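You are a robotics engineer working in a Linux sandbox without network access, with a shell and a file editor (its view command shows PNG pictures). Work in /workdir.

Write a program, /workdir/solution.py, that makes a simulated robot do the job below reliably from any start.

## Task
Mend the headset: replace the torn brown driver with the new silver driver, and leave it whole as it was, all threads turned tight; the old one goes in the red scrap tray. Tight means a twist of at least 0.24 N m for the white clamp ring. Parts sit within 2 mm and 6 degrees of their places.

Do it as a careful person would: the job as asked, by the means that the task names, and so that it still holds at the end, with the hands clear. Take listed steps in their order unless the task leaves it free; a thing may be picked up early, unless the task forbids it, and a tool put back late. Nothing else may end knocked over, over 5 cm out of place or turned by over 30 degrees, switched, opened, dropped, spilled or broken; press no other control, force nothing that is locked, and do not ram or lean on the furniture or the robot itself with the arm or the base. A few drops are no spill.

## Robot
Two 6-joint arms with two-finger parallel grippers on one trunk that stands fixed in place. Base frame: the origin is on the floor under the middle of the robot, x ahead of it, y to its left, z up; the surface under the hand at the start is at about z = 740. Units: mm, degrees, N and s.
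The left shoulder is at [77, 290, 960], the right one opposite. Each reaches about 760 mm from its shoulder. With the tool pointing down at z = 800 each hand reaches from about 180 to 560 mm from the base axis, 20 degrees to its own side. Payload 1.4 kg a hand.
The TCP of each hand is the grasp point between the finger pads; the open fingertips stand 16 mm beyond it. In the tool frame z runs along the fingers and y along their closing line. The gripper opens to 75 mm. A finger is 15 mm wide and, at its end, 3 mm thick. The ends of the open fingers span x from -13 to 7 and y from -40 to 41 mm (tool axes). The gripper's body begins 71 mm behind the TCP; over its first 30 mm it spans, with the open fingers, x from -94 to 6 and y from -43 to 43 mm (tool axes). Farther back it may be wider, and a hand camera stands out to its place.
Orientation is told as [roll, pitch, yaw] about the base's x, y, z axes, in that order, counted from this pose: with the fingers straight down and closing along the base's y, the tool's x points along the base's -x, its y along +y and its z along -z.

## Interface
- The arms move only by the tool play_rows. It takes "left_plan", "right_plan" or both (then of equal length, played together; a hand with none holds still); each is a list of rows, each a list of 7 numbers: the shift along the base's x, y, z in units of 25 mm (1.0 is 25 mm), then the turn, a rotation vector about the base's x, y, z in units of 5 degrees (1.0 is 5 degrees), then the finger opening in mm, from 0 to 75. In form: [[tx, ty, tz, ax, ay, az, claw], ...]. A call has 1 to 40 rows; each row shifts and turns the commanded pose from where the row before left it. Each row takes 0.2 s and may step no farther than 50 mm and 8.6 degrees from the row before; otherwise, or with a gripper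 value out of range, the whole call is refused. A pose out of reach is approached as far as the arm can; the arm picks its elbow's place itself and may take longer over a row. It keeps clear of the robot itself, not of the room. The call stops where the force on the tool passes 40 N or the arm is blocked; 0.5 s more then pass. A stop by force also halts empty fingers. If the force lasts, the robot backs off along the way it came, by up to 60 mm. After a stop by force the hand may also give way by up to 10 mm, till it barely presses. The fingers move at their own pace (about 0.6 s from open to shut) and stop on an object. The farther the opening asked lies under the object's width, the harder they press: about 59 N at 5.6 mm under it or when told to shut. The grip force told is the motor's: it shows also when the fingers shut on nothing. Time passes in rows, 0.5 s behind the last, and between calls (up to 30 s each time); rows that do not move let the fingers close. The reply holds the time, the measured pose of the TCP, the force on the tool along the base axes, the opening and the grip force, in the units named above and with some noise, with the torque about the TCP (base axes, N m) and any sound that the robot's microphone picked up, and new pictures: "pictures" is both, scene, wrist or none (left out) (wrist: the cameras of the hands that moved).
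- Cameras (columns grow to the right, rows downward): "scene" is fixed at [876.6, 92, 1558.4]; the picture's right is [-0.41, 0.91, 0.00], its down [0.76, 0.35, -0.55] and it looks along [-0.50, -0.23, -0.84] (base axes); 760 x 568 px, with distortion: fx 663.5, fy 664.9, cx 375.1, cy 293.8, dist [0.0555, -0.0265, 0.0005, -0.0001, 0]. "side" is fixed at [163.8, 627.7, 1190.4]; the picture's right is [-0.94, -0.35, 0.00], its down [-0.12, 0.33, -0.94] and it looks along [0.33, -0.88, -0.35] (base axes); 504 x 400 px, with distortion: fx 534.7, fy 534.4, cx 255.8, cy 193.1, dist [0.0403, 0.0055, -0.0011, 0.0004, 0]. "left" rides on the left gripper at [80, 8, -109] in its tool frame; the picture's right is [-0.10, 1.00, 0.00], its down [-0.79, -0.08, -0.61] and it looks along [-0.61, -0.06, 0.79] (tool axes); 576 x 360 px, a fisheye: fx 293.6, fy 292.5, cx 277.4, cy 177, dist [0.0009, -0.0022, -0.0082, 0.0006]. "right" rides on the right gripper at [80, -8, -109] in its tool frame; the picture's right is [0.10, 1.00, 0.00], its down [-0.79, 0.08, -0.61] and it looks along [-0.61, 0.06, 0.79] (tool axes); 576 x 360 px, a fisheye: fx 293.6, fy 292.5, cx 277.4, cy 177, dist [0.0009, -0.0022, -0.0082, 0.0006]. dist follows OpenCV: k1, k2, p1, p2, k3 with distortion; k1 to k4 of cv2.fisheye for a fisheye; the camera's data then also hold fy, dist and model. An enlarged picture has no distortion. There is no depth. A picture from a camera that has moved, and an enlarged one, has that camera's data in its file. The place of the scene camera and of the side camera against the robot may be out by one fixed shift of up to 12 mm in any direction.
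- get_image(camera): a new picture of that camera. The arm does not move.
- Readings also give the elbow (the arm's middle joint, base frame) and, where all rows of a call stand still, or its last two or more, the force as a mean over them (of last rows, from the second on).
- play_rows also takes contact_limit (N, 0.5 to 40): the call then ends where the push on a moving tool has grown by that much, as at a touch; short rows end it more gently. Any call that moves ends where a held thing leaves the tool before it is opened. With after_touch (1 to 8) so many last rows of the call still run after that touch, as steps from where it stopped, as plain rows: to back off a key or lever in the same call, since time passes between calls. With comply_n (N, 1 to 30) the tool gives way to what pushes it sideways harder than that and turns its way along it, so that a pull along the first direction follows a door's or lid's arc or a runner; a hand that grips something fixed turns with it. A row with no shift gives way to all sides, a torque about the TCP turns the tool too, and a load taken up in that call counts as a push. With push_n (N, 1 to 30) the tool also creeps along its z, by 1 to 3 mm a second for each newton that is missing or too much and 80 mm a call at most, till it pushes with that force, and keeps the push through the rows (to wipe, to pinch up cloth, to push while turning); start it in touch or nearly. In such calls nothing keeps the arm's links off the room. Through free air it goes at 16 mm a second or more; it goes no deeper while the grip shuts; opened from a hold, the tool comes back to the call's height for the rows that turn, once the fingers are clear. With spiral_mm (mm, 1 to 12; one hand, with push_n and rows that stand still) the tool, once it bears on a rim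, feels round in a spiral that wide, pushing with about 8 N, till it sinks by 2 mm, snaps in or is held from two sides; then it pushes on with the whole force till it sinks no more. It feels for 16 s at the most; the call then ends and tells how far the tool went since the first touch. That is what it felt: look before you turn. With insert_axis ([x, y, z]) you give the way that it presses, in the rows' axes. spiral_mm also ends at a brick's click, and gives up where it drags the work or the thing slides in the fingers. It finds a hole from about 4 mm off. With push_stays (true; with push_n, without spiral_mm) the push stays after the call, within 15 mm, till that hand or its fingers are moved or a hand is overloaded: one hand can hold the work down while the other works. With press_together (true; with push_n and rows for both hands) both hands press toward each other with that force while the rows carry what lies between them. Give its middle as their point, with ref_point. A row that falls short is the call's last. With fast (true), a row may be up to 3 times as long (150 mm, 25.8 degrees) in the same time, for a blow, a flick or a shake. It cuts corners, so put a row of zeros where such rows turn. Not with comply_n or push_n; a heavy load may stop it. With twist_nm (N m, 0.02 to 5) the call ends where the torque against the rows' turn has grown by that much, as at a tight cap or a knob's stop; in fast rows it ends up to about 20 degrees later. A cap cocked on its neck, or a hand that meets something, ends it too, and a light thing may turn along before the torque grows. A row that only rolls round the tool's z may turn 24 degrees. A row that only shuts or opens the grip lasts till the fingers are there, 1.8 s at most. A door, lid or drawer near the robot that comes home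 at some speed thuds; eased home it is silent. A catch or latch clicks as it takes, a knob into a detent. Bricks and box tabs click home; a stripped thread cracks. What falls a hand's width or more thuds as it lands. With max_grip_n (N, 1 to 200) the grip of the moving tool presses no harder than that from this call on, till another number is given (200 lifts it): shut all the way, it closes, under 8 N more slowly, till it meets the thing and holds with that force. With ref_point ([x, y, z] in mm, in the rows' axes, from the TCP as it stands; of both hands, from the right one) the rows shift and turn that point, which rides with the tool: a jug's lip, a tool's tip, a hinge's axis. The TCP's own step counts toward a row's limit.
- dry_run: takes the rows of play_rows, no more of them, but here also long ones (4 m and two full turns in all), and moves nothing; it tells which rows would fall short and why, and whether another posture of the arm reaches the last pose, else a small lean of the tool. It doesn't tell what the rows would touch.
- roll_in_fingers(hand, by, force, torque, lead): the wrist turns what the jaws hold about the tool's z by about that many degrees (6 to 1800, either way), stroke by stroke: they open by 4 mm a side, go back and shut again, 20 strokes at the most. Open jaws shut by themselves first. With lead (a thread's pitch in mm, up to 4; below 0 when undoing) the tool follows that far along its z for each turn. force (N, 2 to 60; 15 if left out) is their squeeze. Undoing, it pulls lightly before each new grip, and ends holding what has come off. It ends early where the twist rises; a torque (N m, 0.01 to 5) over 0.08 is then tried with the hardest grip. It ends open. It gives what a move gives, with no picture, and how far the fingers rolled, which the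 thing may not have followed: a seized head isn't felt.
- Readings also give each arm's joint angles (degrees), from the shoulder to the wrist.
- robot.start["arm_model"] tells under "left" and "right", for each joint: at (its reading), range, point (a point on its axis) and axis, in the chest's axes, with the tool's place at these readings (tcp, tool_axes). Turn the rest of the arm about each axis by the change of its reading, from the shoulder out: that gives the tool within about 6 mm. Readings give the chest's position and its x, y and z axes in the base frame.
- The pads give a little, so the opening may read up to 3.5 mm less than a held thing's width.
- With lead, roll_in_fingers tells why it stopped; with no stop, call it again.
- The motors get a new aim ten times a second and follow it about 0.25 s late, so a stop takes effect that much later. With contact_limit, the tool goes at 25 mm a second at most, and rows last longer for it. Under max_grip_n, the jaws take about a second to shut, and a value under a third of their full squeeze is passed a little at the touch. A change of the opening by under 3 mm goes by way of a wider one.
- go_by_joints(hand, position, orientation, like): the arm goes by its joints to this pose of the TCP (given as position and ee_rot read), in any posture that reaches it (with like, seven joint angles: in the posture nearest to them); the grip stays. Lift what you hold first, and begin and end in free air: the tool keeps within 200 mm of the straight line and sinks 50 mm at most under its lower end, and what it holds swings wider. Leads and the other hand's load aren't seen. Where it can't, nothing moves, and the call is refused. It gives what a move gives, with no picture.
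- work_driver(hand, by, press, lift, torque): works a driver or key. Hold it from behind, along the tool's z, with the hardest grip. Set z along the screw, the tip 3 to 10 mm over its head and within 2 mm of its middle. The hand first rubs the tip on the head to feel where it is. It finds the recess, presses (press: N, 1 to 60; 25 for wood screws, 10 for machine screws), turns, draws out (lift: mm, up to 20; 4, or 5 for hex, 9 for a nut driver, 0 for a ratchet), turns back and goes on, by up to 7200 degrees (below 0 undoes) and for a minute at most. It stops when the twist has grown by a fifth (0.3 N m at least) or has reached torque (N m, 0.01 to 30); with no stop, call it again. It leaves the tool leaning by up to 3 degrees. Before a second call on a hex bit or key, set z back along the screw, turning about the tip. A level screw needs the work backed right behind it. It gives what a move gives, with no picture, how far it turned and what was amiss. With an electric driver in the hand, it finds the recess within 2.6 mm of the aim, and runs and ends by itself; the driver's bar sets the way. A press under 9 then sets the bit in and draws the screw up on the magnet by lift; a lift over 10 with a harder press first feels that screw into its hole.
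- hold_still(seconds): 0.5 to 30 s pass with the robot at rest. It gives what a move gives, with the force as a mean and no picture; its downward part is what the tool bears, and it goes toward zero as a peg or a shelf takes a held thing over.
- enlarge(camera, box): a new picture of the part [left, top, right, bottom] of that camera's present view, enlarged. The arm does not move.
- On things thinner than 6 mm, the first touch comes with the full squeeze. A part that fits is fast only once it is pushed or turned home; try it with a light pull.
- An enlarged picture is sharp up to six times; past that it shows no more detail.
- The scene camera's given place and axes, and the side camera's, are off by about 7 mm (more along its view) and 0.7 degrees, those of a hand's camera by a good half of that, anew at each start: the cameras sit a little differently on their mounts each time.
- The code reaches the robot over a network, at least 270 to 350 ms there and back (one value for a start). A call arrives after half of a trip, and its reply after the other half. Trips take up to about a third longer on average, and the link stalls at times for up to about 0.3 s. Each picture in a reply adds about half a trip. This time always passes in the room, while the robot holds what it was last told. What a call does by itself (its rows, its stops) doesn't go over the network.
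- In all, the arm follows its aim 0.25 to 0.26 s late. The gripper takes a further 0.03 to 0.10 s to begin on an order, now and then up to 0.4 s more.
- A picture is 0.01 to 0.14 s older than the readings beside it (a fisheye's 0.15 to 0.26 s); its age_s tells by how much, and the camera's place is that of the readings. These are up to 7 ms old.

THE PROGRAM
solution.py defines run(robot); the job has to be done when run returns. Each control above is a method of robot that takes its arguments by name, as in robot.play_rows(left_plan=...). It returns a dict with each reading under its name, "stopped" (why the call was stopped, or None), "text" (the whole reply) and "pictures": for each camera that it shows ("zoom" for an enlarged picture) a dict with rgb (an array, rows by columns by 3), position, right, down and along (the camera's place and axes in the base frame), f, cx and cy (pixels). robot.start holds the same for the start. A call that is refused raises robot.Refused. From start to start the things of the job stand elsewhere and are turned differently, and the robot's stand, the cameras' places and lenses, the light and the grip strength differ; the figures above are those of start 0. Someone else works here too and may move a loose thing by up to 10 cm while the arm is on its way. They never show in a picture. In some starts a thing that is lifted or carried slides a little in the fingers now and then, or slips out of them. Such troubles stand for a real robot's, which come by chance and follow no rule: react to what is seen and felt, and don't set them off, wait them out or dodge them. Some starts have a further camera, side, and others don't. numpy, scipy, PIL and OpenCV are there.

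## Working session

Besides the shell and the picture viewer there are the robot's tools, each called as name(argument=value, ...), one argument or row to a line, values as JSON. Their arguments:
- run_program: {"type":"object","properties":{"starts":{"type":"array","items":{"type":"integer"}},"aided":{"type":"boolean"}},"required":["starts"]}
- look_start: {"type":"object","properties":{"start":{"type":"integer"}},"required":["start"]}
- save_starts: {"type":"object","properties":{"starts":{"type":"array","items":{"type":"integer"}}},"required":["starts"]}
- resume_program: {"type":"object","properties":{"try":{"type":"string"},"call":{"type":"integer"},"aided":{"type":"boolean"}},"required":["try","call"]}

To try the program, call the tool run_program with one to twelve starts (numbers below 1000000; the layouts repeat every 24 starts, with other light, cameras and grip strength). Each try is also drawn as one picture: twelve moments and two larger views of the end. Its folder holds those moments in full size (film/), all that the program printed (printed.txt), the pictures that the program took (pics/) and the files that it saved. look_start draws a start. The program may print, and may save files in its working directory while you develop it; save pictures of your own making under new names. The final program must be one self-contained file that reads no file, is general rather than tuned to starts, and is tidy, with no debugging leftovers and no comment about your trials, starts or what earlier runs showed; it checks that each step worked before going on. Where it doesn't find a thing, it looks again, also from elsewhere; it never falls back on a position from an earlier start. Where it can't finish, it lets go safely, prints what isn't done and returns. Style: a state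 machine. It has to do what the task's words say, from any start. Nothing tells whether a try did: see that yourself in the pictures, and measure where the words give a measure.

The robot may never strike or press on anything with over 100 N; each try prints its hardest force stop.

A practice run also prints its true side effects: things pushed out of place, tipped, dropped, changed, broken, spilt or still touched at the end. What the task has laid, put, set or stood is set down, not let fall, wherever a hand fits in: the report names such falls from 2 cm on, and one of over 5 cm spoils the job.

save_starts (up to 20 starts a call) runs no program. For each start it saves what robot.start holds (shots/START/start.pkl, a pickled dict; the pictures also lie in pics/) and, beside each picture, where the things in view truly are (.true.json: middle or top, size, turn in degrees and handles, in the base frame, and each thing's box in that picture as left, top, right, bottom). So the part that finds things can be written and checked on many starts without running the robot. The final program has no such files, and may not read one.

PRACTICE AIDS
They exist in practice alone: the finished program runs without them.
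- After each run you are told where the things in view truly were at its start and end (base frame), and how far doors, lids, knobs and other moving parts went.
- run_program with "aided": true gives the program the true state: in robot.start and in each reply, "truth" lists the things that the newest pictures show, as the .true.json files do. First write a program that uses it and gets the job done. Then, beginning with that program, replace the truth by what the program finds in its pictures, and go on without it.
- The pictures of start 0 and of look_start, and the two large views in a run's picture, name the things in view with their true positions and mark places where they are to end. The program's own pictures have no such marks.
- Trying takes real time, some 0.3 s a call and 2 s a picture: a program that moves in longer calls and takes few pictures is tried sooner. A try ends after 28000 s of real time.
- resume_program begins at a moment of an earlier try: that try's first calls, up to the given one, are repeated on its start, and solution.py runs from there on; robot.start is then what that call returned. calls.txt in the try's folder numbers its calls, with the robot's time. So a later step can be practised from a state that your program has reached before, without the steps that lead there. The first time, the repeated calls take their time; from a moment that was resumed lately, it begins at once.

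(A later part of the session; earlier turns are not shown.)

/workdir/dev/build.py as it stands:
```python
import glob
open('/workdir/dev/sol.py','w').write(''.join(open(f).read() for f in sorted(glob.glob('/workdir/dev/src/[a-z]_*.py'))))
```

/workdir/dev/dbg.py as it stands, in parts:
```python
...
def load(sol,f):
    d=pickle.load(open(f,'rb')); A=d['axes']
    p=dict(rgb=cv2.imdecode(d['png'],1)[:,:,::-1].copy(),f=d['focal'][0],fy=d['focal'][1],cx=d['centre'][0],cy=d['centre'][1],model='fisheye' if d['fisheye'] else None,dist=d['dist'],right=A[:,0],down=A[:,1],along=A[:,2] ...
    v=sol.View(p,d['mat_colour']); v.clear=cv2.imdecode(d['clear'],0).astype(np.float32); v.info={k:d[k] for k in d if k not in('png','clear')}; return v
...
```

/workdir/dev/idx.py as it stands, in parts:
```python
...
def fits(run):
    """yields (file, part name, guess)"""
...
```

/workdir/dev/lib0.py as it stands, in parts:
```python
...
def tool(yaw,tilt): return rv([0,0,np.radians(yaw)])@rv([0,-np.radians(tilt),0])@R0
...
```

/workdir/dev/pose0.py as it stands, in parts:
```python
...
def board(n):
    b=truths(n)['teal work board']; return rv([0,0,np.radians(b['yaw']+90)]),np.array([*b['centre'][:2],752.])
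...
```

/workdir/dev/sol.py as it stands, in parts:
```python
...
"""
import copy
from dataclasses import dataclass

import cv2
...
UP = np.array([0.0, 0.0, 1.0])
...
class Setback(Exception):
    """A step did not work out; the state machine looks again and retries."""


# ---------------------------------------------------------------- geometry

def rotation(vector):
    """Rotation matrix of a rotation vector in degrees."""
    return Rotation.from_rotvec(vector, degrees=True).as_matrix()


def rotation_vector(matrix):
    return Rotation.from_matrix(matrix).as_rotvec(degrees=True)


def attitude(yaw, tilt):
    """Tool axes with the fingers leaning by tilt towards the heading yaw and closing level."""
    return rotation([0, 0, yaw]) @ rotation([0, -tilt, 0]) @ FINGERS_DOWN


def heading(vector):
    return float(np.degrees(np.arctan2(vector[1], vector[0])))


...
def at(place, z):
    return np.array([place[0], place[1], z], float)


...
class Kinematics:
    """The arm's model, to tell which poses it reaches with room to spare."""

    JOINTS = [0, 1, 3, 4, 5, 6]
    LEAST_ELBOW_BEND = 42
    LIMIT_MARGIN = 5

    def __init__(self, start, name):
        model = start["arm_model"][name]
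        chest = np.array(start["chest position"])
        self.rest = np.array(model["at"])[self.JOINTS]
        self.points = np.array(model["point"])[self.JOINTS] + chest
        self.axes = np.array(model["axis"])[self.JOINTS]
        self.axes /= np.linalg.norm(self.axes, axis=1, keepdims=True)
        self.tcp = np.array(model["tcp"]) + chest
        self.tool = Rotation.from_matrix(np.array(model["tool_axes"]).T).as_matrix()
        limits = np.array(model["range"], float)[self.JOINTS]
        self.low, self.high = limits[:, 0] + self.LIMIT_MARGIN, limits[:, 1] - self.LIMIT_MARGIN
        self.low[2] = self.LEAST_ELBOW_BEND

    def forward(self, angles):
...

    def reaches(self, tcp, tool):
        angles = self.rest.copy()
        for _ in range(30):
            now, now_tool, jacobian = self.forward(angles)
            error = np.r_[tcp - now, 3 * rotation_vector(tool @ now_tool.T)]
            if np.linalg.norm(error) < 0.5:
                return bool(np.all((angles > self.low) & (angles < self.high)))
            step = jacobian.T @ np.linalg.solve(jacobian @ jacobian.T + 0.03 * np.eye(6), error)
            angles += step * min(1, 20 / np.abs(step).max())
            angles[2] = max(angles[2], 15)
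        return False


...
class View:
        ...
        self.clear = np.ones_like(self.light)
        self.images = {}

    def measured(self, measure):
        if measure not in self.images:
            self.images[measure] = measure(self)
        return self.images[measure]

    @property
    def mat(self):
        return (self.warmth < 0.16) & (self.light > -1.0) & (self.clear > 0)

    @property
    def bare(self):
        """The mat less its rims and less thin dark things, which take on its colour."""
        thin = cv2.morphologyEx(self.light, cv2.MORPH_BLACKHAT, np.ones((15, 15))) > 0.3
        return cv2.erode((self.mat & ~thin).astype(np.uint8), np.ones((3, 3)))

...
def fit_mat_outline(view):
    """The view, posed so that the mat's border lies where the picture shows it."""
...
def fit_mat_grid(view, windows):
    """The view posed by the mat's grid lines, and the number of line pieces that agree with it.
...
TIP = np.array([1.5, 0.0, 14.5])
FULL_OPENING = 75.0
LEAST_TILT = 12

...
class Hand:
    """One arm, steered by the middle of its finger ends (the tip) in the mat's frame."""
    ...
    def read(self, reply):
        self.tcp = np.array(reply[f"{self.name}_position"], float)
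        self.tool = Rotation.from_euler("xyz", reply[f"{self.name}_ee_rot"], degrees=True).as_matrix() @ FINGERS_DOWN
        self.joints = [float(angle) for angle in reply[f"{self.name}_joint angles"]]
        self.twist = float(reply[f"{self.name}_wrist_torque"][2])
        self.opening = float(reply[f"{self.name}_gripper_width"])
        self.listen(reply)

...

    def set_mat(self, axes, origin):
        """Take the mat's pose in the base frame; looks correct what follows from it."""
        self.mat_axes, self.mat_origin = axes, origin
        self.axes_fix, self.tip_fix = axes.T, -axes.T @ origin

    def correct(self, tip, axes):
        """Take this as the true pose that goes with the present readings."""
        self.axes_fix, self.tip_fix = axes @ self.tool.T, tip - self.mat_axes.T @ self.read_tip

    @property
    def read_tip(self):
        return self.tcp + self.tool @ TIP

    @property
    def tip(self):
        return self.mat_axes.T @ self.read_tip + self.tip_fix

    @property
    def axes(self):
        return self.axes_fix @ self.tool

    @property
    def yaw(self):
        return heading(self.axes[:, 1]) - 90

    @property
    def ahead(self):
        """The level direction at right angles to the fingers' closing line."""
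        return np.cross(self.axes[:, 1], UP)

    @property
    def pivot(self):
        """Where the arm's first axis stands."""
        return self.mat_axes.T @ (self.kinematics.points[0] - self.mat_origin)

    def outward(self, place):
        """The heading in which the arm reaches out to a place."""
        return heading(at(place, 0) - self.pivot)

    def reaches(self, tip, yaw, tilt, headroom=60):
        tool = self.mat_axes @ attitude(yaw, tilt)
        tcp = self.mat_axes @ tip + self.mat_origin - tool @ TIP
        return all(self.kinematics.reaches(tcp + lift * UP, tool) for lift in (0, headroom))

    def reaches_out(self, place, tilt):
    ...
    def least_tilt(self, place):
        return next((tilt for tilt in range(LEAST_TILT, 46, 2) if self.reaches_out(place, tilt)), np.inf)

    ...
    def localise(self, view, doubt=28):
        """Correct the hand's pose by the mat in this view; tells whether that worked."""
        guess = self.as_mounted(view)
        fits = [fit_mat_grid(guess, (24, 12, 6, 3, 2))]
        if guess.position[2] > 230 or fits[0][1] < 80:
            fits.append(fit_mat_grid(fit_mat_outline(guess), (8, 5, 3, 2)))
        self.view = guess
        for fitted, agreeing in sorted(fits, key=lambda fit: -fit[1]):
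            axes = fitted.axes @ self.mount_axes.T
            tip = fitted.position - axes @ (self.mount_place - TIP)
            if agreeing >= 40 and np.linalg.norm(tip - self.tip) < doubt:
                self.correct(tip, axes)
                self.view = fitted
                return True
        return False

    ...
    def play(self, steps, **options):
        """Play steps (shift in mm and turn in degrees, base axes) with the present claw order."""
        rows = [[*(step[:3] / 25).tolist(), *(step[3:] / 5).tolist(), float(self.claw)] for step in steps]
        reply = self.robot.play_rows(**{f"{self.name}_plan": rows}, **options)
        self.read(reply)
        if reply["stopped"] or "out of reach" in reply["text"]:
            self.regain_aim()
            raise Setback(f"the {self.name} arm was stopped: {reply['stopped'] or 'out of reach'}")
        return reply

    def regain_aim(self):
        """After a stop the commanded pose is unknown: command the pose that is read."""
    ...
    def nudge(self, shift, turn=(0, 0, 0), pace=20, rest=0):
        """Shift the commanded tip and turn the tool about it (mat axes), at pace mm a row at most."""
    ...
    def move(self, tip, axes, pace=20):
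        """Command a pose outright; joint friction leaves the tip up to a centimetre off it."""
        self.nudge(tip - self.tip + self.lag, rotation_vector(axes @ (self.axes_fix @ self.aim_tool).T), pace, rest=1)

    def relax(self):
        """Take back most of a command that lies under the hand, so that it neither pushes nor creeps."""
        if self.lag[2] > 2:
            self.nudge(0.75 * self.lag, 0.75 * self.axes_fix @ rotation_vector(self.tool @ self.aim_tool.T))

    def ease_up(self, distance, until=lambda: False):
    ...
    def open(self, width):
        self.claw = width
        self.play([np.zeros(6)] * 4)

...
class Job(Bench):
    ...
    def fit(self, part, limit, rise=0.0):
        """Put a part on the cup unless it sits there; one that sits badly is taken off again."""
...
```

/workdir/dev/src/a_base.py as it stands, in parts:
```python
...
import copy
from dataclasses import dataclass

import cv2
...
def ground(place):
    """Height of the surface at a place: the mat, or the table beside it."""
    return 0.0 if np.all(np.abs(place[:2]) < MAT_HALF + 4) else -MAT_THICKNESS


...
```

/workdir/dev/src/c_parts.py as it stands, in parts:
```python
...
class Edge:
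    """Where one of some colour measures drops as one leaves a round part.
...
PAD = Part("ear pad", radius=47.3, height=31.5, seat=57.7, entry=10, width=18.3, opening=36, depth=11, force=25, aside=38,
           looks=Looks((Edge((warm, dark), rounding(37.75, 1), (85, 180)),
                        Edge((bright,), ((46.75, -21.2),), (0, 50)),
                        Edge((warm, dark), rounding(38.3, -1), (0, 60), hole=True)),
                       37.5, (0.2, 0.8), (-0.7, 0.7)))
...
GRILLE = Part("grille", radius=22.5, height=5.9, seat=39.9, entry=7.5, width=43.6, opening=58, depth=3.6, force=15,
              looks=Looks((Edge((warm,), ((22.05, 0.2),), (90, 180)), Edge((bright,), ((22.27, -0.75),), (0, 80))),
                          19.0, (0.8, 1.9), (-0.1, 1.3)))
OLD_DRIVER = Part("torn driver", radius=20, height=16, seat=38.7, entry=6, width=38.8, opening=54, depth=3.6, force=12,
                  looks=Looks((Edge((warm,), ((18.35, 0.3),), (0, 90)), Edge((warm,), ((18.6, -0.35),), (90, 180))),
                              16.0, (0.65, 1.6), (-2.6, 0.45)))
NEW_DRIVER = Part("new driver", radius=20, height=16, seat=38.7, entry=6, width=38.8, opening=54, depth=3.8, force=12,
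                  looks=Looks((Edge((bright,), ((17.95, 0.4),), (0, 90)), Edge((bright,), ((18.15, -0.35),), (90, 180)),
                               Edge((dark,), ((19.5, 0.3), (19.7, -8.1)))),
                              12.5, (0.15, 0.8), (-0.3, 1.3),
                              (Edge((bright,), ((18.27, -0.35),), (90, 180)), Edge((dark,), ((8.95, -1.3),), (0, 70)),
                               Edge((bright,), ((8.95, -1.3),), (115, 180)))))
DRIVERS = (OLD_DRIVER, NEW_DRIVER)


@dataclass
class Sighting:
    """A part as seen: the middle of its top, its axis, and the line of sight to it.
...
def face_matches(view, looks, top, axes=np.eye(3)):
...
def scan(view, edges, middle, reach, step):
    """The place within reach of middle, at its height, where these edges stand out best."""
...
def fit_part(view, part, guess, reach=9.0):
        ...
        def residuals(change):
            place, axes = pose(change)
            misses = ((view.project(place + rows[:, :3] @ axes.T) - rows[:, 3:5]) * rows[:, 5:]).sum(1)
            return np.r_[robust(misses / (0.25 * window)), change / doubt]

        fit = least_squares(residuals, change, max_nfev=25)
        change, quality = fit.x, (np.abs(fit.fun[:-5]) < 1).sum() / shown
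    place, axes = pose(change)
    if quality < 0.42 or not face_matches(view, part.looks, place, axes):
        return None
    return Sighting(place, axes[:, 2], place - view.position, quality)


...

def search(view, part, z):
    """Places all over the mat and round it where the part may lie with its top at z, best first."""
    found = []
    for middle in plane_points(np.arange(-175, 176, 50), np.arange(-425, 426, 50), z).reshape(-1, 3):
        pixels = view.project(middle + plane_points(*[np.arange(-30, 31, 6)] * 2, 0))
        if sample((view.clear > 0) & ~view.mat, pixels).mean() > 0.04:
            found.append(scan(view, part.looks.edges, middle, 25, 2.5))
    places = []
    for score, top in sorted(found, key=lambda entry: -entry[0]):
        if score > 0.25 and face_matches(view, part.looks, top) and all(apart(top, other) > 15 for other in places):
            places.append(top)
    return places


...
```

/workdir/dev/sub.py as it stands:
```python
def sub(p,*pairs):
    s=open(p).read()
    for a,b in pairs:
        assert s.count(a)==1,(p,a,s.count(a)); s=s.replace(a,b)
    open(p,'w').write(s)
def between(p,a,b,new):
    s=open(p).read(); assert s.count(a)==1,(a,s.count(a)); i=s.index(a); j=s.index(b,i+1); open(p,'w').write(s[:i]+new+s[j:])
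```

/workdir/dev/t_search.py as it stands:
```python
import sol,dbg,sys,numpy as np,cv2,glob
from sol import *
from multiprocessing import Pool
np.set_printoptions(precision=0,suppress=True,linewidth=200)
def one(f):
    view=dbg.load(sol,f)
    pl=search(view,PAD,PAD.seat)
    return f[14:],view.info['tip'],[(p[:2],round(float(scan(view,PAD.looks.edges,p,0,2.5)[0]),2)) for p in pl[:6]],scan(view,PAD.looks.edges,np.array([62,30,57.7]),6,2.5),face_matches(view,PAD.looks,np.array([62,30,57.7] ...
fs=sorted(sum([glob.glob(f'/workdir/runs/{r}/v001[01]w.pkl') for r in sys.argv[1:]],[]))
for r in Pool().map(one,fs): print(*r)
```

```bash
cd /workdir/dev; cat > /tmp/e.py <<'E'
from sub import *
sub('src/a_base.py',
("""    LEAST_ELBOW_BEND = 42
""",""),
("""        self.low[2] = self.LEAST_ELBOW_BEND
""",""),
("def reaches(self, tcp, tool):","def reaches(self, tcp, tool, elbow_bend):"),
("return bool(np.all((angles > self.low) & (angles < self.high)))","return bool(angles[2] > elbow_bend and np.all((angles > self.low) & (angles < self.high)))"),
("import copy\n","import copy\nimport re\n"),
('''    """A step did not work out; the state machine looks again and retries."""
''','''    """A step did not work out; the state machine looks again and retries."""


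class GripLost(Setback):
    """A move ended because the held thing left the fingers."""
'''))
between('src/b_hand.py',"    def set_mat(self","    @property\n    def yaw",'''    def set_mat(self, axes, origin):
        """Take the mat's pose in the base frame; looks correct what follows from it."""
        self.mat_axes, self.mat_origin = axes, origin
        self.skew, self.tip_fix = np.zeros(3), np.zeros(3)

    # The readings are off by a shift and by a skew at the wrist, which swings round with the arm.

    def swing(self, tip, axes):
        return rotation([0, 0, self.outward(tip - WRIST_TO_TIP * axes[:, 2])])

    def read_pose(self):
        return self.mat_axes.T @ (self.read_tip - self.mat_origin), self.mat_axes.T @ self.tool

    def pose(self):
        tip, axes = self.read_pose()
        skewed = rotation(self.swing(tip, axes) @ self.skew) @ axes
        return tip + WRIST_TO_TIP * (skewed - axes)[:, 2] + self.tip_fix, skewed

    def correct(self, tip, axes):
        """Take this as the true pose that goes with the present readings."""
        read_tip, read_axes = self.read_pose()
        self.skew = self.swing(read_tip, read_axes).T @ rotation_vector(axes @ read_axes.T)
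        self.tip_fix = self.tip_fix + tip - self.tip

    def readings_for(self, tip, axes):
        """The tip and the tool's axes, in the base frame, that the arm will read in this true pose."""
        tip = tip - self.tip_fix
        straight = rotation(-self.swing(tip, axes) @ self.skew) @ axes
        tip = tip + WRIST_TO_TIP * (straight - axes)[:, 2]
        return self.mat_axes @ tip + self.mat_origin, self.mat_axes @ straight

    @property
    def read_tip(self):
        return self.tcp + self.tool @ TIP

    @property
    def tip(self):
        return self.pose()[0]

    @property
    def axes(self):
        return self.pose()[1]

    @property
    def axes_fix(self):
        return self.axes @ self.tool.T

''')
sub('src/b_hand.py',
("FULL_OPENING = 75.0\n","WRIST_TO_TIP = 235.0\nFULL_OPENING = 75.0\n"),
("""        tool = self.mat_axes @ attitude(yaw, tilt)
        tcp = self.mat_axes @ tip + self.mat_origin - tool @ TIP
        return all(self.kinematics.reaches(tcp + lift * UP, tool) for lift in (0, headroom))
""","""        tip, tool = self.readings_for(tip, attitude(yaw, tilt))
        return all(self.kinematics.reaches(tip - tool @ TIP + lift * UP, tool, bend) for lift, bend in ((0, 42), (headroom, 34)))
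"""),
("""        fits = [fit_mat_grid(guess, (24, 12, 6, 3, 2))]
        if guess.position[2] > 230 or fits[0][1] < 80:
            fits.append(fit_mat_grid(fit_mat_outline(guess), (8, 5, 3, 2)))
        self.view = guess
        for fitted, agreeing in sorted(fits, key=lambda fit: -fit[1]):
""","""        fits = [fit_mat_grid(guess, (24, 12, 6, 3, 2))]
        if guess.position[2] > 230 or fits[0][1] < 80:
            by_outline = fit_mat_grid(fit_mat_outline(guess), (8, 5, 3, 2))
            fits.insert(int(by_outline[1] < 0.8 * fits[0][1]), by_outline)
        self.view = guess
        for fitted, agreeing in fits:
"""),
("""        if reply["stopped"] or "out of reach" in reply["text"]:
            self.regain_aim()
            raise Setback(f"the {self.name} arm was stopped: {reply['stopped'] or 'out of reach'}")
        return reply
""","""        shortfall = max(map(float, re.findall(r"short by ([\\d.]+) mm", reply["text"])), default=0.0)
        if reply["stopped"] or shortfall > 2:
            reason = reply["stopped"] or "out of reach"
            self.regain_aim()
            raise (GripLost if "left the tool" in reason else Setback)(f"the {self.name} arm was stopped: {reason}")
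        return reply
"""),
("""        self.nudge(tip - self.tip + self.lag, rotation_vector(axes @ (self.axes_fix @ self.aim_tool).T), pace, rest=1)
""","""        tip, tool = self.readings_for(tip, axes)
        self.nudge(self.mat_axes.T @ (tip - self.aim_tcp - self.aim_tool @ TIP),
                   self.axes_fix @ rotation_vector(tool @ self.aim_tool.T), pace, rest=1)
"""),
("""    def relax(self):""","""    def relax(self, share=0.75):"""),
("""            self.nudge(0.75 * self.lag, 0.75 * self.axes_fix @ rotation_vector(self.tool @ self.aim_tool.T))
""","""            self.nudge(share * self.lag, share * self.axes_fix @ rotation_vector(self.tool @ self.aim_tool.T))

    def settle(self):
        \"\"\"Relax step by step, for as long as that leaves the hand at its height.\"\"\"
        height = self.tip[2]
        for _ in range(4):
            if self.tip[2] < height + 0.35:
                self.relax(0.28)
"""))
E
python3 - <<'E'
import sys; sys.path.insert(0,'/workdir/dev'); exec(open('/tmp/e.py').read())
E
python3 build.py; cat > t_tilt.py <<'E'
import sol,pickle,numpy as np,json,glob
from sol import *
from lib1 import board
from multiprocessing import Pool
np.set_printoptions(precision=0,suppress=True,linewidth=200)
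def one(n):
    st=pickle.load(open(f'/workdir/shots/{n}/start.pkl','rb'))
    class R: start=st
    Rb,O=board(n); out=[f"O={O} yaw={heading(Rb[:,0]):.0f}"]
    T={}
    for f in glob.glob(f'/workdir/shots/{n}/**/*.true.json',recursive=True):
        d=json.load(open(f)); d=d if isinstance(d,list) else d.get('things',d)
        for t in d:
            if 'centre' in t: T[t['name']]=Rb.T@(np.array(t['centre'])-O)
    for name in('left','right'):
        h=Hand(R,name,[]); h.set_mat(Rb,O); h.localise(h.view,80)
        out.append(f"{name[0]} skew={h.skew} cup {h.least_tilt(np.array([62,30,35.]))} new {h.least_tilt(at(T['new silver driver'],16)) if 'new silver driver' in T else '?'} tray {h.least_tilt(at(T['red scrap tray'],20)) if 'red scrap tray' in T else '?'}")
    return f"{n:2d} "+' | '.join(out)+f" new={T.get('new silver driver')} tray={T.get('red scrap tray')}"
for l in Pool(2).map(one,range(24)): print(l)
E
timeout 550 python3 t_tilt.py
```

```text
 0 O=[435.  65. 752.] yaw=0 | l skew=[-1. -3. -1.] cup 12 new 16 tray 34 | r skew=[-3.  3.  1.] cup 26 new 12 tray 12 new=[ -11. -149.    8.] tray=[ -40. -280.   11.]
 1 O=[435.  65. 752.] yaw=0 | l skew=[1. 1. 2.] cup 12 new 38 tray 32 | r skew=[-1.  0. -4.] cup 28 new 12 tray 12 new=[  49. -251.    8.] tray=[ -40. -280.   11.]
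 2 O=[403.  71. 752.] yaw=45 | l skew=[-2. -2.  1.] cup 12 new inf tray inf | r skew=[-3. -3.  4.] cup 26 new 34 tray 18 new=[  54. -259.    8.] tray=[ -40. -281.   11.]
 3 O=[485. 165. 752.] yaw=0 | l skew=[ 0.  1. -0.] cup 12 new 14 tray 24 | r skew=[-1. -0.  1.] cup inf new 20 tray 12 new=[  21. -148.    8.] tray=[ -40. -280.   11.]
 4 O=[385. 165. 752.] yaw=0 | l skew=[0. 0. 2.] cup 12 new 18 tray 30 | r skew=[-2.  1.  2.] cup 36 new 14 tray 12 new=[ 118. -172.    8.] tray=[ 110. -272.   11.]
 5 O=[435. 115. 752.] yaw=0 | l skew=[ 1. -4.  1.] cup 12 new 20 tray 26 | r skew=[2. 2. 1.] cup 34 new inf tray 12 new=[147.  33.   8.] tray=[ -40. -280.   11.]
 6 O=[435. 165. 752.] yaw=0 | l skew=[ 2. -1. -2.] cup 12 new 28 tray 16 | r skew=[-4.  1.  4.] cup 44 new 12 tray 12 new=[  67. -259.    8.] tray=[ -40. -280.   11.]
 7 O=[435. 165. 752.] yaw=0 | l skew=[ 2. -4. -1.] cup 12 new 20 tray 12 | r skew=[-1.  2. -6.] cup 44 new 20 tray 12 new=[  90. -153.    8.] tray=[ -13. -222.   11.]
 8 O=[385. 115. 752.] yaw=0 | l skew=[ 1. -4. -2.] cup 12 new 12 tray 20 | r skew=[-0.  5.  0.] cup 24 new 12 tray 12 new=[  40. -147.    8.] tray=[ -40. -280.   11.]
 9 O=[485. 165. 752.] yaw=0 | l skew=[ 2. -2. -0.] cup 12 new 44 tray 20 | r skew=[-1. -0. -0.] cup inf new 34 tray 12 new=[ 132. -199.    8.] tray=[ -15. -215.   11.]
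10 O=[435. 115. 752.] yaw=0 | l skew=[ 1.  3. -1.] cup 12 new 34 tray 22 | r skew=[ 1. -2. -2.] cup 38 new 12 tray 12 new=[  57. -274.    8.] tray=[ -40. -280.   11.]
11 O=[385. 115. 752.] yaw=0 | l skew=[ 0. -1.  1.] cup 12 new 38 tray 18 | r skew=[-1.  2. -2.] cup 28 new 12 tray 12 new=[ 143. -250.    8.] tray=[ -40. -280.   11.]
12 O=[485. 115. 752.] yaw=0 | l skew=[ 3. -3. -1.] cup 14 new 34 tray 32 | r skew=[-1. -0. -3.] cup 44 new 12 tray 12 new=[  47. -210.    8.] tray=[ -40. -280.   11.]
13 O=[435. 115. 752.] yaw=0 | l skew=[2. 4. 0.] cup 12 new 42 tray 14 | r skew=[-0.  2.  2.] cup 34 new 18 tray 12 new=[ 145. -233.    8.] tray=[  -6. -198.   11.]
14 O=[485.  65. 752.] yaw=0 | l skew=[-2. -1.  1.] cup 18 new inf tray 42 | r skew=[ 1. -3. -2.] cup 40 new 22 tray 12 new=[ 113. -260.    8.] tray=[ -40. -280.   11.]
15 O=[435.  15. 752.] yaw=0 | l skew=[ 1.  1. -0.] cup 12 new inf tray 42 | r skew=[ 2. -3. -3.] cup 24 new 12 tray 12 new=[  71. -233.    8.] tray=[ -40. -280.   11.]
16 O=[485.  65. 752.] yaw=0 | l skew=[-3. -6.  0.] cup 20 new inf tray 38 | r skew=[-1. -1.  1.] cup 38 new 30 tray 12 new=[ 151. -255.    8.] tray=[ -13. -223.   11.]
17 O=[385.  65. 752.] yaw=0 | l skew=[ 1. -1. -3.] cup 12 new 16 tray 28 | r skew=[-1. -0.  3.] cup 22 new 12 tray 12 new=[  18. -174.    8.] tray=[ -40. -280.   11.]
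18 O=[485.  65. 752.] yaw=0 | l skew=[-1. -1.  3.] cup 16 new 32 tray 42 | r skew=[-0. -0.  3.] cup 38 new 12 tray 12 new=[  15. -171.    8.] tray=[ -40. -280.   11.]
19 O=[435. 165. 752.] yaw=0 | l skew=[-1. -4.  1.] cup 12 new 30 tray 18 | r skew=[-4.  4.  2.] cup 42 new 12 tray 12 new=[  71. -243.    8.] tray=[ -40. -280.   11.]
20 O=[385.  65. 752.] yaw=0 | l skew=[ 3.  1. -1.] cup 12 new 44 tray 26 | r skew=[-1. -1. -2.] cup 22 new 12 tray 12 new=[ 101. -286.    8.] tray=[ -40. -280.   11.]
21 O=[435. 115. 752.] yaw=0 | l skew=[-0.  1. -1.] cup 12 new 34 tray 24 | r skew=[-2.  1.  1.] cup 34 new 22 tray 12 new=[ 139. -170.    8.] tray=[ -40. -280.   11.]
22 O=[485.  65. 752.] yaw=0 | l skew=[ 2. -4.  3.] cup 20 new inf tray 42 | r skew=[-1.  2.  1.] cup 34 new 24 tray 12 new=[ 141. -250.    8.] tray=[ -40. -280.   11.]
23 O=[485. 115. 752.] yaw=0 | l skew=[-1. -3.  1.] cup 16 new 30 tray 44 | r skew=[-1.  1.  2.] cup 44 new 20 tray 12 new=[  54. -144.    8.] tray=[  38. -252.   11.]
```

```bash
cd /workdir/dev; cat > /tmp/e.py <<'E'
from sub import *
sub('src/c_parts.py',
("""DRIVERS = (OLD_DRIVER, NEW_DRIVER)
""","""DRIVERS = (OLD_DRIVER, NEW_DRIVER)

# From afar the whole headset is told by the copper that shows in the middle of its pad.
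HEADSET_LOOKS = replace(PAD.looks, edges=(Edge((warm,), ((16.5, GRILLE.seat - PAD.seat),)),))
"""),
("""def search(view, part, z):
    \"\"\"Places all over the mat and round it where the part may lie with its top at z, best first.\"\"\"""",
"""def search(view, looks, z):
    \"\"\"Places on the mat, then round it, where a part may lie with its top at z; best first.\"\"\""""),
("found.append(scan(view, part.looks.edges, middle, 25, 2.5))","found.append(scan(view, looks.edges, middle, 25, 2.5))"),
("""key=lambda entry: -entry[0]):
        if score > 0.25 and face_matches(view, part.looks, top)""","""key=lambda entry: (-ground(entry[1]), -entry[0])):
        if score > 0.25 and face_matches(view, looks, top)"""),
("quality < 0.42","quality < 0.55"))
sub('src/a_base.py',("import dataclass\n","import dataclass, replace\n"),("import re\n","import re\nfrom contextlib import suppress\n"))
E
python3 - <<'E'
import sys; sys.path.insert(0,'/workdir/dev'); exec(open('/tmp/e.py').read())
E
python3 build.py; sed -i 's/search(view,PAD,/search(view,HEADSET_LOOKS,/; s/PAD.looks/HEADSET_LOOKS/g' t_search.py; python3 t_search.py '040_*' '038_*' | sed 's/array//g'; grep -h "fit .*q=0\.[0-6]" /workdir/runs/0{37,38,40}*/log.txt | cut -c1-150
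```

```text
038_start0/v0010w.pkl [-135.  230.  218.] [(([65., 28.]), 0.9)] (np.float32(0.900234), ([64., 29., 58.])) True
038_start0/v0011w.pkl [-138. -334.  210.] [(([62., 35.]), 0.44)] (np.float32(0.427029), ([64., 34., 58.])) True
038_start2/v0010w.pkl [ 28. 190. 214.] [(([62., 28.]), 1.0), (([ -10., -282.]), 0.51), (([ -60., -282.]), 0.49)] (np.float32(1.0), ([64., 29., 58.])) True
038_start2/v0011w.pkl [-336. -195.  217.] [] (np.float32(0.010374279), ([58., 34., 58.])) False
038_start5/v0010w.pkl [-133.  181.  218.] [(([65., 28.]), 0.96), (([ -78., -288.]), 0.51), (([ -40., -288.]), 0.36)] (np.float32(0.99110293), ([64., 29., 58.])) True
038_start5/v0011w.pkl [-154. -323.  214.] [] (np.float32(0.6732729), ([64., 34., 58.])) True
038_start9/v0010w.pkl [-185.  134.  217.] [(([65., 30.]), 0.97), (([  95., -165.]), 0.42)] (np.float32(0.9960007), ([64., 29., 58.])) True
038_start9/v0011w.pkl [-229. -328.  217.] [(([65., 32.]), 0.33)] (np.float32(0.33217824), ([64., 32., 58.])) True
040_start26/v0010w.pkl [ 29. 190. 215.] [(([62., 28.]), 1.0), (([ -10., -282.]), 0.5), (([ -60., -282.]), 0.49)] (np.float32(0.99445945), ([64., 29., 58.])) True
040_start26/v0011w.pkl [-338. -197.  215.] [] (np.float32(0.012341788), ([56., 34., 58.])) False
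040_start27/v0010w.pkl [-185.  134.  213.] [(([65., 30.]), 0.92)] (np.float32(0.9506234), ([64., 29., 58.])) True
040_start27/v0011w.pkl [-227. -326.  216.] [(([65., 32.]), 0.38)] (np.float32(0.37819076), ([64., 32., 58.])) True
040_start29/v0010w.pkl [-134.  181.  217.] [(([65., 28.]), 0.94), (([ -28., -288.]), 0.5)] (np.float32(0.98198617), ([64., 29., 58.])) True
040_start29/v0011w.pkl [-155. -324.  213.] [(([65., 35.]), 0.71)] (np.float32(0.6989745), ([66., 34., 58.])) True
040_start38/v0010w.pkl [-185.  240.  217.] [(([65., 28.]), 0.92), (([ -80., -282.]), 0.48)] (np.float32(0.86772984), ([66., 26., 58.])) True
040_start38/v0011w.pkl [-189. -333.  216.] [(([65., 32.]), 0.41)] (np.float32(0.40980405), ([66., 34., 58.])) True
040_start40/v0010w.pkl [-184.  229.  217.] [(([65., 28.]), 0.74)] (np.float32(0.7412734), ([64., 29., 58.])) True
040_start40/v0011w.pkl [-186. -329.  215.] [(([65., 35.]), 0.54), (([62., 50.]), 0.25)] (np.float32(0.5368687), ([66., 34., 58.])) True
040_start47/v0010w.pkl [-184.  183.  217.] [(([65., 28.]), 0.8)] (np.float32(0.8217325), ([64., 29., 58.])) True
040_start47/v0011w.pkl [-200. -333.  215.] [(([65., 32.]), 0.47)] (np.float32(0.46754318), ([64., 34., 58.])) True
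      fit ear pad: guess=[62.5 30.  57.5] top=[60.9 31.8 59.5] at_h=[63.1 29.8 57.5] lean=0.4 q=0.68
      fit ear pad: guess=[63.1 29.8 58.5] top=[62.3 30.2 57.7] at_h=[61.8 30.7 58.5] lean=0.7 q=0.66
      fit ear pad: guess=[62.4 30.1 58.5] top=[62.6 29.6 59.1] at_h=[63.  29.3 58.5] lean=0.4 q=0.67
      fit ear pad: guess=[63.6 28.6 58.5] top=[62.5 29.7 59.4] at_h=[63.1 29.  58.5] lean=0.6 q=0.61
      fit ear pad: guess=[63.7 28.3 57.5] top=[64.1 29.9 59.7] at_h=[66.  27.9 57.5] lean=1.4 q=0.68
      fit ear pad: guess=[63.3 30.1 58.5] top=[62.3 30.5 57.9] at_h=[61.9 30.8 58.5] lean=0.2 q=0.66
      fit ear pad: guess=[62.6 30.3 58.5] top=[62.8 30.4 59.1] at_h=[63.2 30.  58.5] lean=0.2 q=0.67
      fit ear pad: guess=[63.9 29.5 58.5] top=[62.6 30.4 59.3] at_h=[63.3 29.9 58.5] lean=0.4 q=0.63
      fit ear pad: guess=[64.1 29.3 58.5] top=[64.1 32.1 58. ] at_h=[63.7 32.3 58.5] lean=0.3 q=0.66
      fit ear pad: guess=[64.4 31.8 58.5] top=[63.9 32.3 58.2] at_h=[63.6 32.5 58.5] lean=0.4 q=0.62
      fit ear pad: guess=[64.4 31.9 57.5] top=[63.7 32.8 58. ] at_h=[64.2 32.4 57.5] lean=0.5 q=0.66
      fit ear pad: guess=[64.4 31.9 58.5] top=[68.3 31.1 63.3] at_h=[71.9 28.5 58.5] lean=1.4 q=0.64
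      fit ear pad: guess=[72.7 27.9 58.5] top=[67.7 27.7 63.7] at_h=[71.3 25.  58.5] lean=2.6 q=0.62
      fit ear pad: guess=[72.  24.5 58.5] top=[63.9 29.  57.9] at_h=[63.5 29.3 58.5] lean=0.2 q=0.65
      fit ear pad: guess=[64.1 28.8 58.5] top=[63.6 29.6 59.2] at_h=[64.2 29.2 58.5] lean=0.3 q=0.64
      fit ear pad: guess=[64.9 28.6 58.5] top=[63.5 29.5 59.3] at_h=[64.2 29.  58.5] lean=0.6 q=0.59
      fit ear pad: guess=[65.  28.4 57.5] top=[63.9 29.5 59.2] at_h=[65.6 28.2 57.5] lean=0.6 q=0.66
      fit torn driver: guess=[-117.5   57.5   20. ] top=[-122.3   34.7   27.1] at_h=[-119.3   49.1   20. ] lean=5.4 q=0.57
      fit torn driver: guess=[-117.5   57.5   20. ] top=[-123.7   25.8   32.3] at_h=[-118.4   51.    20. ] lean=2.0 q=0.56
      fit torn driver: guess=[-117.5   57.5   20. ] top=[-124.1   24.8   33.1] at_h=[-118.3   51.7   20. ] lean=1.4 q=0.57
      fit torn driver: guess=[-117.5   57.5   20. ] top=[-122.3   34.8   27.1] at_h=[-119.2   49.4   20. ] lean=4.0 q=0.47
      fit torn driver: guess=[-117.5   57.5   20. ] top=[-124.2   24.9   32.7] at_h=[-118.6   50.9   20. ] lean=1.9 q=0.57
      fit torn driver: guess=[-117.5   57.5   20. ] top=[-123.1   28.9   30.2] at_h=[-118.7   49.7   20. ] lean=3.7 q=0.57
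      fit torn driver: guess=[-117.5   57.5   20. ] top=[-123.3   29.3   30.5] at_h=[-118.8   50.7   20. ] lean=3.9 q=0.56
      fit torn driver: guess=[-117.5   57.5   20. ] top=[-123.    30.4   29.5] at_h=[-118.9   50.    20. ] lean=4.2 q=0.54
      fit ear pad: guess=[62.5 30.  57.5] top=[60.4 31.8 60.1] at_h=[63.3 29.3 57.5] lean=0.4 q=0.69
      fit ear pad: guess=[63.3 29.3 58.5] top=[62.3 30.4 57.7] at_h=[61.8 30.8 58.5] lean=0.8 q=0.67
      fit ear pad: guess=[62.4 30.3 58.5] top=[63.9 28.8 59.2] at_h=[64.4 28.4 58.5] lean=0.5 q=0.65
      fit ear pad: guess=[65.1 27.7 58.5] top=[63.8 28.9 59.3] at_h=[64.4 28.3 58.5] lean=0.5 q=0.64
      fit ear pad: guess=[65.1 27.6 57.5] top=[64.5 28.7 59.4] at_h=[66.1 27.  57.5] lean=0.9 q=0.68
      fit new driver: guess=[ -10.6 -149.5   16. ] top=[ -10.8 -150.3   14.1] at_h=[ -12.4 -148.6   16. ] lean=3.4 q=0.66
      fit new driver: guess=[ -11.4 -150.    16. ] top=[ -12.3 -148.4   17.3] at_h=[ -11.3 -149.6   16. ] lean=2.6 q=0.68
      fit new driver: guess=[62.4 30.3 49.8] top=[58.9 32.2 52.8] at_h=[62.2 30.6 49.8] lean=3.5 q=0.58
      fit new driver: guess=[61.8 30.1 39.7] top=[59.8 31.1 41.5] at_h=[61.1 30.5 39.7] lean=1.8 q=0.65
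      fit grille: guess=[61.  31.  61.8] top=[58.2 33.6 65.4] at_h=[61.4 32.1 61.8] lean=9.8 q=0.67
      fit clamp ring: guess=[60.8 28.4 76.4] top=[60.6 28.6 76.2] at_h=[60.4 28.7 76.4] lean=1.0 q=0.44
      fit clamp ring: guess=[63.  28.3 62.6] top=[62.5 28.6 62.9] at_h=[62.7 28.5 62.6] lean=0.8 q=0.49
      fit ear pad: guess=[63.5 27.4 72.2] top=[63.9 27.7 72.1] at_h=[63.8 27.8 72.2] lean=0.5 q=0.67
      fit ear pad: guess=[64.  28.6 58.5] top=[63.9 28.4 57.7] at_h=[63.3 28.7 58.5] lean=0.8 q=0.68
      fit ear pad: guess=[62.5 32.5 57.5] top=[63.2 29.8 57.4] at_h=[63.2 30.  57.5] lean=0.8 q=0.66
      fit ear pad: guess=[63.2 30.  58.5] top=[62.5 30.3 57.9] at_h=[62.6 30.8 58.5] lean=0.1 q=0.67
      fit ear pad: guess=[62.5 30.  58.5] top=[62.5 29.9 59.2] at_h=[62.4 29.3 58.5] lean=0.1 q=0.67
      fit ear pad: guess=[62.4 28.5 58.5] top=[62.4 29.7 58.6] at_h=[62.4 29.5 58.5] lean=0.3 q=0.63
      fit ear pad: guess=[62.3 28.6 57.5] top=[62.5 28.5 58.1] at_h=[62.4 27.8 57.5] lean=0.7 q=0.68
      fit new driver: guess=[-27.  -19.8  16. ] top=[-26.6 -15.5  21.3] at_h=[-26.7 -19.4  16. ] lean=3.7 q=0.64
      fit new driver: guess=[-26.7 -19.4  16. ] top=[-26.6 -15.8  21. ] at_h=[-26.7 -19.4  16. ] lean=3.6 q=0.62
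      fit new driver: guess=[-26.7 -19.4  16. ] top=[-26.5 -16.6  18. ] at_h=[-26.5 -18.3  16. ] lean=2.6 q=0.63
      fit new driver: guess=[56.6 25.  67. ] top=[57.3 23.  66.8] at_h=[57.3 23.3 67. ] lean=1.3 q=0.66
      fit new driver: guess=[62.4 30.5 49.4] top=[61.9 32.3 51.1] at_h=[62.3 30.7 49.4] lean=0.8 q=0.65
      fit new driver: guess=[61.7 30.7 39.7] top=[61.4 33.7 41.9] at_h=[61.8 32.  39.7] lean=6.7 q=0.59
      fit new driver: guess=[61.6 30.6 39.7] top=[61.3 33.7 42.1] at_h=[61.8 31.9 39.7] lean=7.3 q=0.63
      fit new driver: guess=[61.6 30.4 39.7] top=[61.3 33.5 41.8] at_h=[61.8 31.8 39.7] lean=7.9 q=0.67
      fit new driver: guess=[61.6 30.6 39.7] top=[60.7 33.2 41.9] at_h=[61.2 31.5 39.7] lean=6.8 q=0.67
      fit new driver: guess=[61.6 30.6 39.7] top=[60.7 33.3 42.1] at_h=[61.2 31.5 39.7] lean=7.2 q=0.69
      fit new driver: guess=[61.6 30.5 39.7] top=[60.7 32.3 39.5] at_h=[60.6 32.4 39.7] lean=2.9 q=0.56
      fit new driver: guess=[61.8 30.7 39.7] top=[60.9 33.  42. ] at_h=[61.3 31.3 39.7] lean=6.6 q=0.68
      fit new driver: guess=[61.7 30.8 39.7] top=[60.8 33.  42. ] at_h=[61.2 31.3 39.7] lean=6.5 q=0.68
      fit new driver: guess=[61.7 30.8 39.7] top=[60.8 33.  42. ] at_h=[61.2 31.3 39.7] lean=6.4 q=0.68
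      fit new driver: guess=[61.7 30.5 39.7] top=[60.6 32.6 40.2] at_h=[60.7 32.2 39.7] lean=2.3 q=0.59
      fit new driver: guess=[ -3.6 212.   16. ] top=[ -5.9 217.7  20.6] at_h=[ -5.  214.6  16. ] lean=3.9 q=0.66
      fit new driver: guess=[ -5.  214.6  16. ] top=[ -5.9 217.6  20.6] at_h=[ -5.  214.5  16. ] lean=3.9 q=0.65
      fit new driver: guess=[ -5.  214.5  16. ] top=[ -6.  217.5  19.6] at_h=[ -5.2 214.5  16. ] lean=3.6 q=0.65
      fit new driver: guess=[65.7 29.8 63.4] top=[66.6 30.6 63.1] at_h=[66.5 31.  63.4] lean=7.1 q=0.56
      fit new driver: guess=[-20.8 -19.6  16. ] top=[-21.6 -15.1  21.6] at_h=[-21.5 -19.2  16. ] lean=3.9 q=0.63
      fit new driver: guess=[-21.5 -19.2  16. ] top=[-21.5 -15.1  21.7] at_h=[-21.4 -19.3  16. ] lean=4.0 q=0.62
      fit new driver: guess=[-21.4 -19.3  16. ] top=[-21.5 -16.1  18.6] at_h=[-21.4 -18.3  16. ] lean=2.1 q=0.58
      fit new driver: guess=[-21.4 -18.3  16. ] top=[-22.3 -16.3  18. ] at_h=[-22.3 -18.1  16. ] lean=1.8 q=0.65
      fit new driver: guess=[58.  26.9 66.7] top=[60.2 20.3 63.5] at_h=[59.4 23.5 66.7] lean=1.4 q=0.64
      fit new driver: guess=[61.8 31.5 49.4] top=[62.6 32.6 49.5] at_h=[62.6 32.5 49.4] lean=4.5 q=0.60
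      fit new driver: guess=[61.1 30.7 38.2] top=[57.9 33.8 41.7] at_h=[58.7 30.4 38.2] lean=10.7 q=0.69
      fit new driver: guess=[62.  30.9 39.7] top=[59.2 34.4 43.3] at_h=[59.8 31.8 39.7] lean=13.8 q=0.69
      fit new driver: guess=[62.  30.8 39.7] top=[59.1 34.3 42.8] at_h=[59.7 32.  39.7] lean=13.6 q=0.66
      fit new driver: guess=[62.  30.8 39.7] top=[59.2 34.2 42.8] at_h=[59.8 31.9 39.7] lean=13.7 q=0.69
      fit new driver: guess=[62.  30.9 39.7] top=[59.1 34.4 43.1] at_h=[59.7 31.9 39.7] lean=13.8 q=0.69
      fit new driver: guess=[62.  30.7 39.7] top=[59.2 34.1 42.7] at_h=[59.8 31.8 39.7] lean=13.7 q=0.69
      fit new driver: guess=[62.  30.8 39.7] top=[59.1 34.2 42.9] at_h=[59.7 31.9 39.7] lean=13.7 q=0.69
      fit new driver: guess=[61.9 30.9 39.7] top=[59.1 34.2 42.8] at_h=[59.7 31.9 39.7] lean=13.5 q=0.69
      fit new driver: guess=[61.9 30.8 39.7] top=[59.1 34.1 42.6] at_h=[59.7 31.9 39.7] lean=13.5 q=0.68
      fit new driver: guess=[62.  30.6 39.7] top=[58.4 34.5 42.3] at_h=[59.  32.3 39.7] lean=10.6 q=0.62
      fit new driver: guess=[59.5 30.  37. ] top=[58.1 31.8 40.6] at_h=[59.  28.3 37. ] lean=11.3 q=0.63
      fit ear pad: guess=[60.  32.5 57.5] top=[61.4 31.5 59.2] at_h=[63.2 30.2 57.5] lean=0.4 q=0.48
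      fit ear pad: guess=[63.2 30.2 58.5] top=[62.2 30.4 58.3] at_h=[62.1 30.5 58.5] lean=0.7 q=0.54
      fit ear pad: guess=[62.7 29.9 58.5] top=[62.7 28.7 58.3] at_h=[62.6 28.8 58.5] lean=0.7 q=0.57
      fit ear pad: guess=[63.2 28.2 58.5] top=[62.8 28.9 58.2] at_h=[62.6 29.1 58.5] lean=0.6 q=0.53
      fit ear pad: guess=[63.3 28.4 57.5] top=[63.3 28.9 58.1] at_h=[63.8 28.4 57.5] lean=0.9 q=0.58
      fit ear pad: guess=[63.3 28.4 58.5] top=[67.1 25.  65.1] at_h=[71.8 20.4 58.5] lean=4.4 q=0.51
      fit ear pad: guess=[72.5 19.7 58.5] top=[66.1 24.2 66.3] at_h=[71.  19.6 58.5] lean=4.9 q=0.49
      fit ear pad: guess=[71.6 19.  58.5] top=[66.  24.1 66.6] at_h=[71.3 19.2 58.5] lean=5.3 q=0.51
      fit ear pad: guess=[71.9 18.6 58.5] top=[65.9 24.2 66.9] at_h=[71.4 18.9 58.5] lean=5.7 q=0.51
      fit ear pad: guess=[72.  18.3 58.5] top=[66.1 24.2 66.7] at_h=[71.6 19.2 58.5] lean=5.4 q=0.51
      fit ear pad: guess=[72.3 18.6 58.5] top=[66.  24.  66.6] at_h=[71.2 19.  58.5] lean=5.4 q=0.51
      fit ear pad: guess=[71.9 18.4 58.5] top=[66.7 23.9 64.7] at_h=[70.7 20.1 58.5] lean=3.3 q=0.54
      fit ear pad: guess=[57.5 32.5 57.5] top=[62.2 30.8 58.3] at_h=[63.2 30.3 57.5] lean=0.9 q=0.43
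      fit ear pad: guess=[63.2 30.3 58.5] top=[62.4 30.5 57.8] at_h=[61.9 30.9 58.5] lean=0.4 q=0.57
      fit ear pad: guess=[62.7 30.4 58.5] top=[62.9 29.4 57.8] at_h=[62.3 29.8 58.5] lean=0.5 q=0.55
      fit ear pad: guess=[63.1 29.3 58.5] top=[63.5 29.1 57.7] at_h=[62.9 29.5 58.5] lean=0.6 q=0.59
      fit ear pad: guess=[63.7 29.  58.5] top=[63.5 28.9 57.4] at_h=[62.6 29.5 58.5] lean=0.5 q=0.55
      fit ear pad: guess=[63.5 28.9 57.5] top=[64.2 29.4 56.7] at_h=[63.4 30.  57.5] lean=1.0 q=0.51
      fit ear pad: guess=[63.5 28.9 58.5] top=[64.  31.7 57.5] at_h=[63.2 32.2 58.5] lean=0.4 q=0.55
      fit ear pad: guess=[64.  31.7 58.5] top=[64.  31.1 57.8] at_h=[63.5 31.4 58.5] lean=0.4 q=0.53
      fit ear pad: guess=[64.3 30.9 58.5] top=[64.4 30.7 58.9] at_h=[64.6 30.5 58.5] lean=0.3 q=0.53
      fit ear pad: guess=[65.4 30.  58.5] top=[64.4 30.8 58.8] at_h=[64.6 30.6 58.5] lean=0.5 q=0.51
      fit ear pad: guess=[65.5 30.  57.5] top=[64.8 30.8 58.6] at_h=[65.9 30.  57.5] lean=1.1 q=0.51
      fit new driver: guess=[-19.6 -43.5  16. ] top=[-20.8 -43.1  16.7] at_h=[-20.4 -43.3  16. ] lean=3.4 q=0.60
      fit new driver: guess=[-20.4 -43.3  16. ] top=[-20.7 -43.1  17. ] at_h=[-20.  -43.5  16. ] lean=3.5 q=0.62
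      fit new driver: guess=[-20.5 -43.3  16. ] top=[-20.8 -43.9  17.7] at_h=[-19.2 -44.8  16. ] lean=2.9 q=0.67
      fit new driver: guess=[64.3 25.7 69.7] top=[65.3 25.5 69.8] at_h=[65.5 25.4 69.7] lean=2.6 q=0.63
      fit new driver: guess=[63.7 31.2 49.3] top=[57.7 33.4 55. ] at_h=[63.6 31.6 49.3] lean=5.6 q=0.53
      fit new driver: guess=[63.6 30.3 39.7] top=[61.8 30.7 41. ] at_h=[62.9 30.4 39.7] lean=2.2 q=0.69
      fit grille: guess=[65.7 29.4 62. ] top=[66.  29.4 61.8] at_h=[65.8 29.4 62. ] lean=1.7 q=0.64
      fit clamp ring: guess=[  72.5 -195.    15. ] top=[  80.3 -188.5    9.4] at_h=[  73.8 -192.3   15. ] lean=2.3 q=0.50
      fit clamp ring: guess=[  73.8 -192.3   15. ] top=[  79.6 -190.1    9.9] at_h=[  75.3 -191.9   15. ] lean=2.0 q=0.52
      fit clamp ring: guess=[  75.3 -191.9   15. ] top=[  79.5 -190.1    9.9] at_h=[  75.3 -191.9   15. ] lean=2.0 q=0.53
      fit clamp ring: guess=[  72.5 -192.5   15. ] top=[  79.5 -190.     9.4] at_h=[  74.4 -191.5   15. ] lean=2.2 q=0.51
      fit clamp ring: guess=[  74.4 -191.5   15. ] top=[  79.4 -190.2   10.4] at_h=[  75.9 -191.7   15. ] lean=1.7 q=0.50
      fit clamp ring: guess=[  75.9 -191.7   15. ] top=[  79.5 -190.2   10.3] at_h=[  75.9 -191.7   15. ] lean=1.7 q=0.51
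      fit clamp ring: guess=[155.  437.5  15. ] top=[158.5 452.9  18.4] at_h=[164.5 475.5  15. ] lean=7.8 q=0.52
      fit ear pad: guess=[77.5 52.5 57.7] top=[74.  46.6 59. ] at_h=[75.6 48.9 57.7] lean=2.6 q=0.44
```

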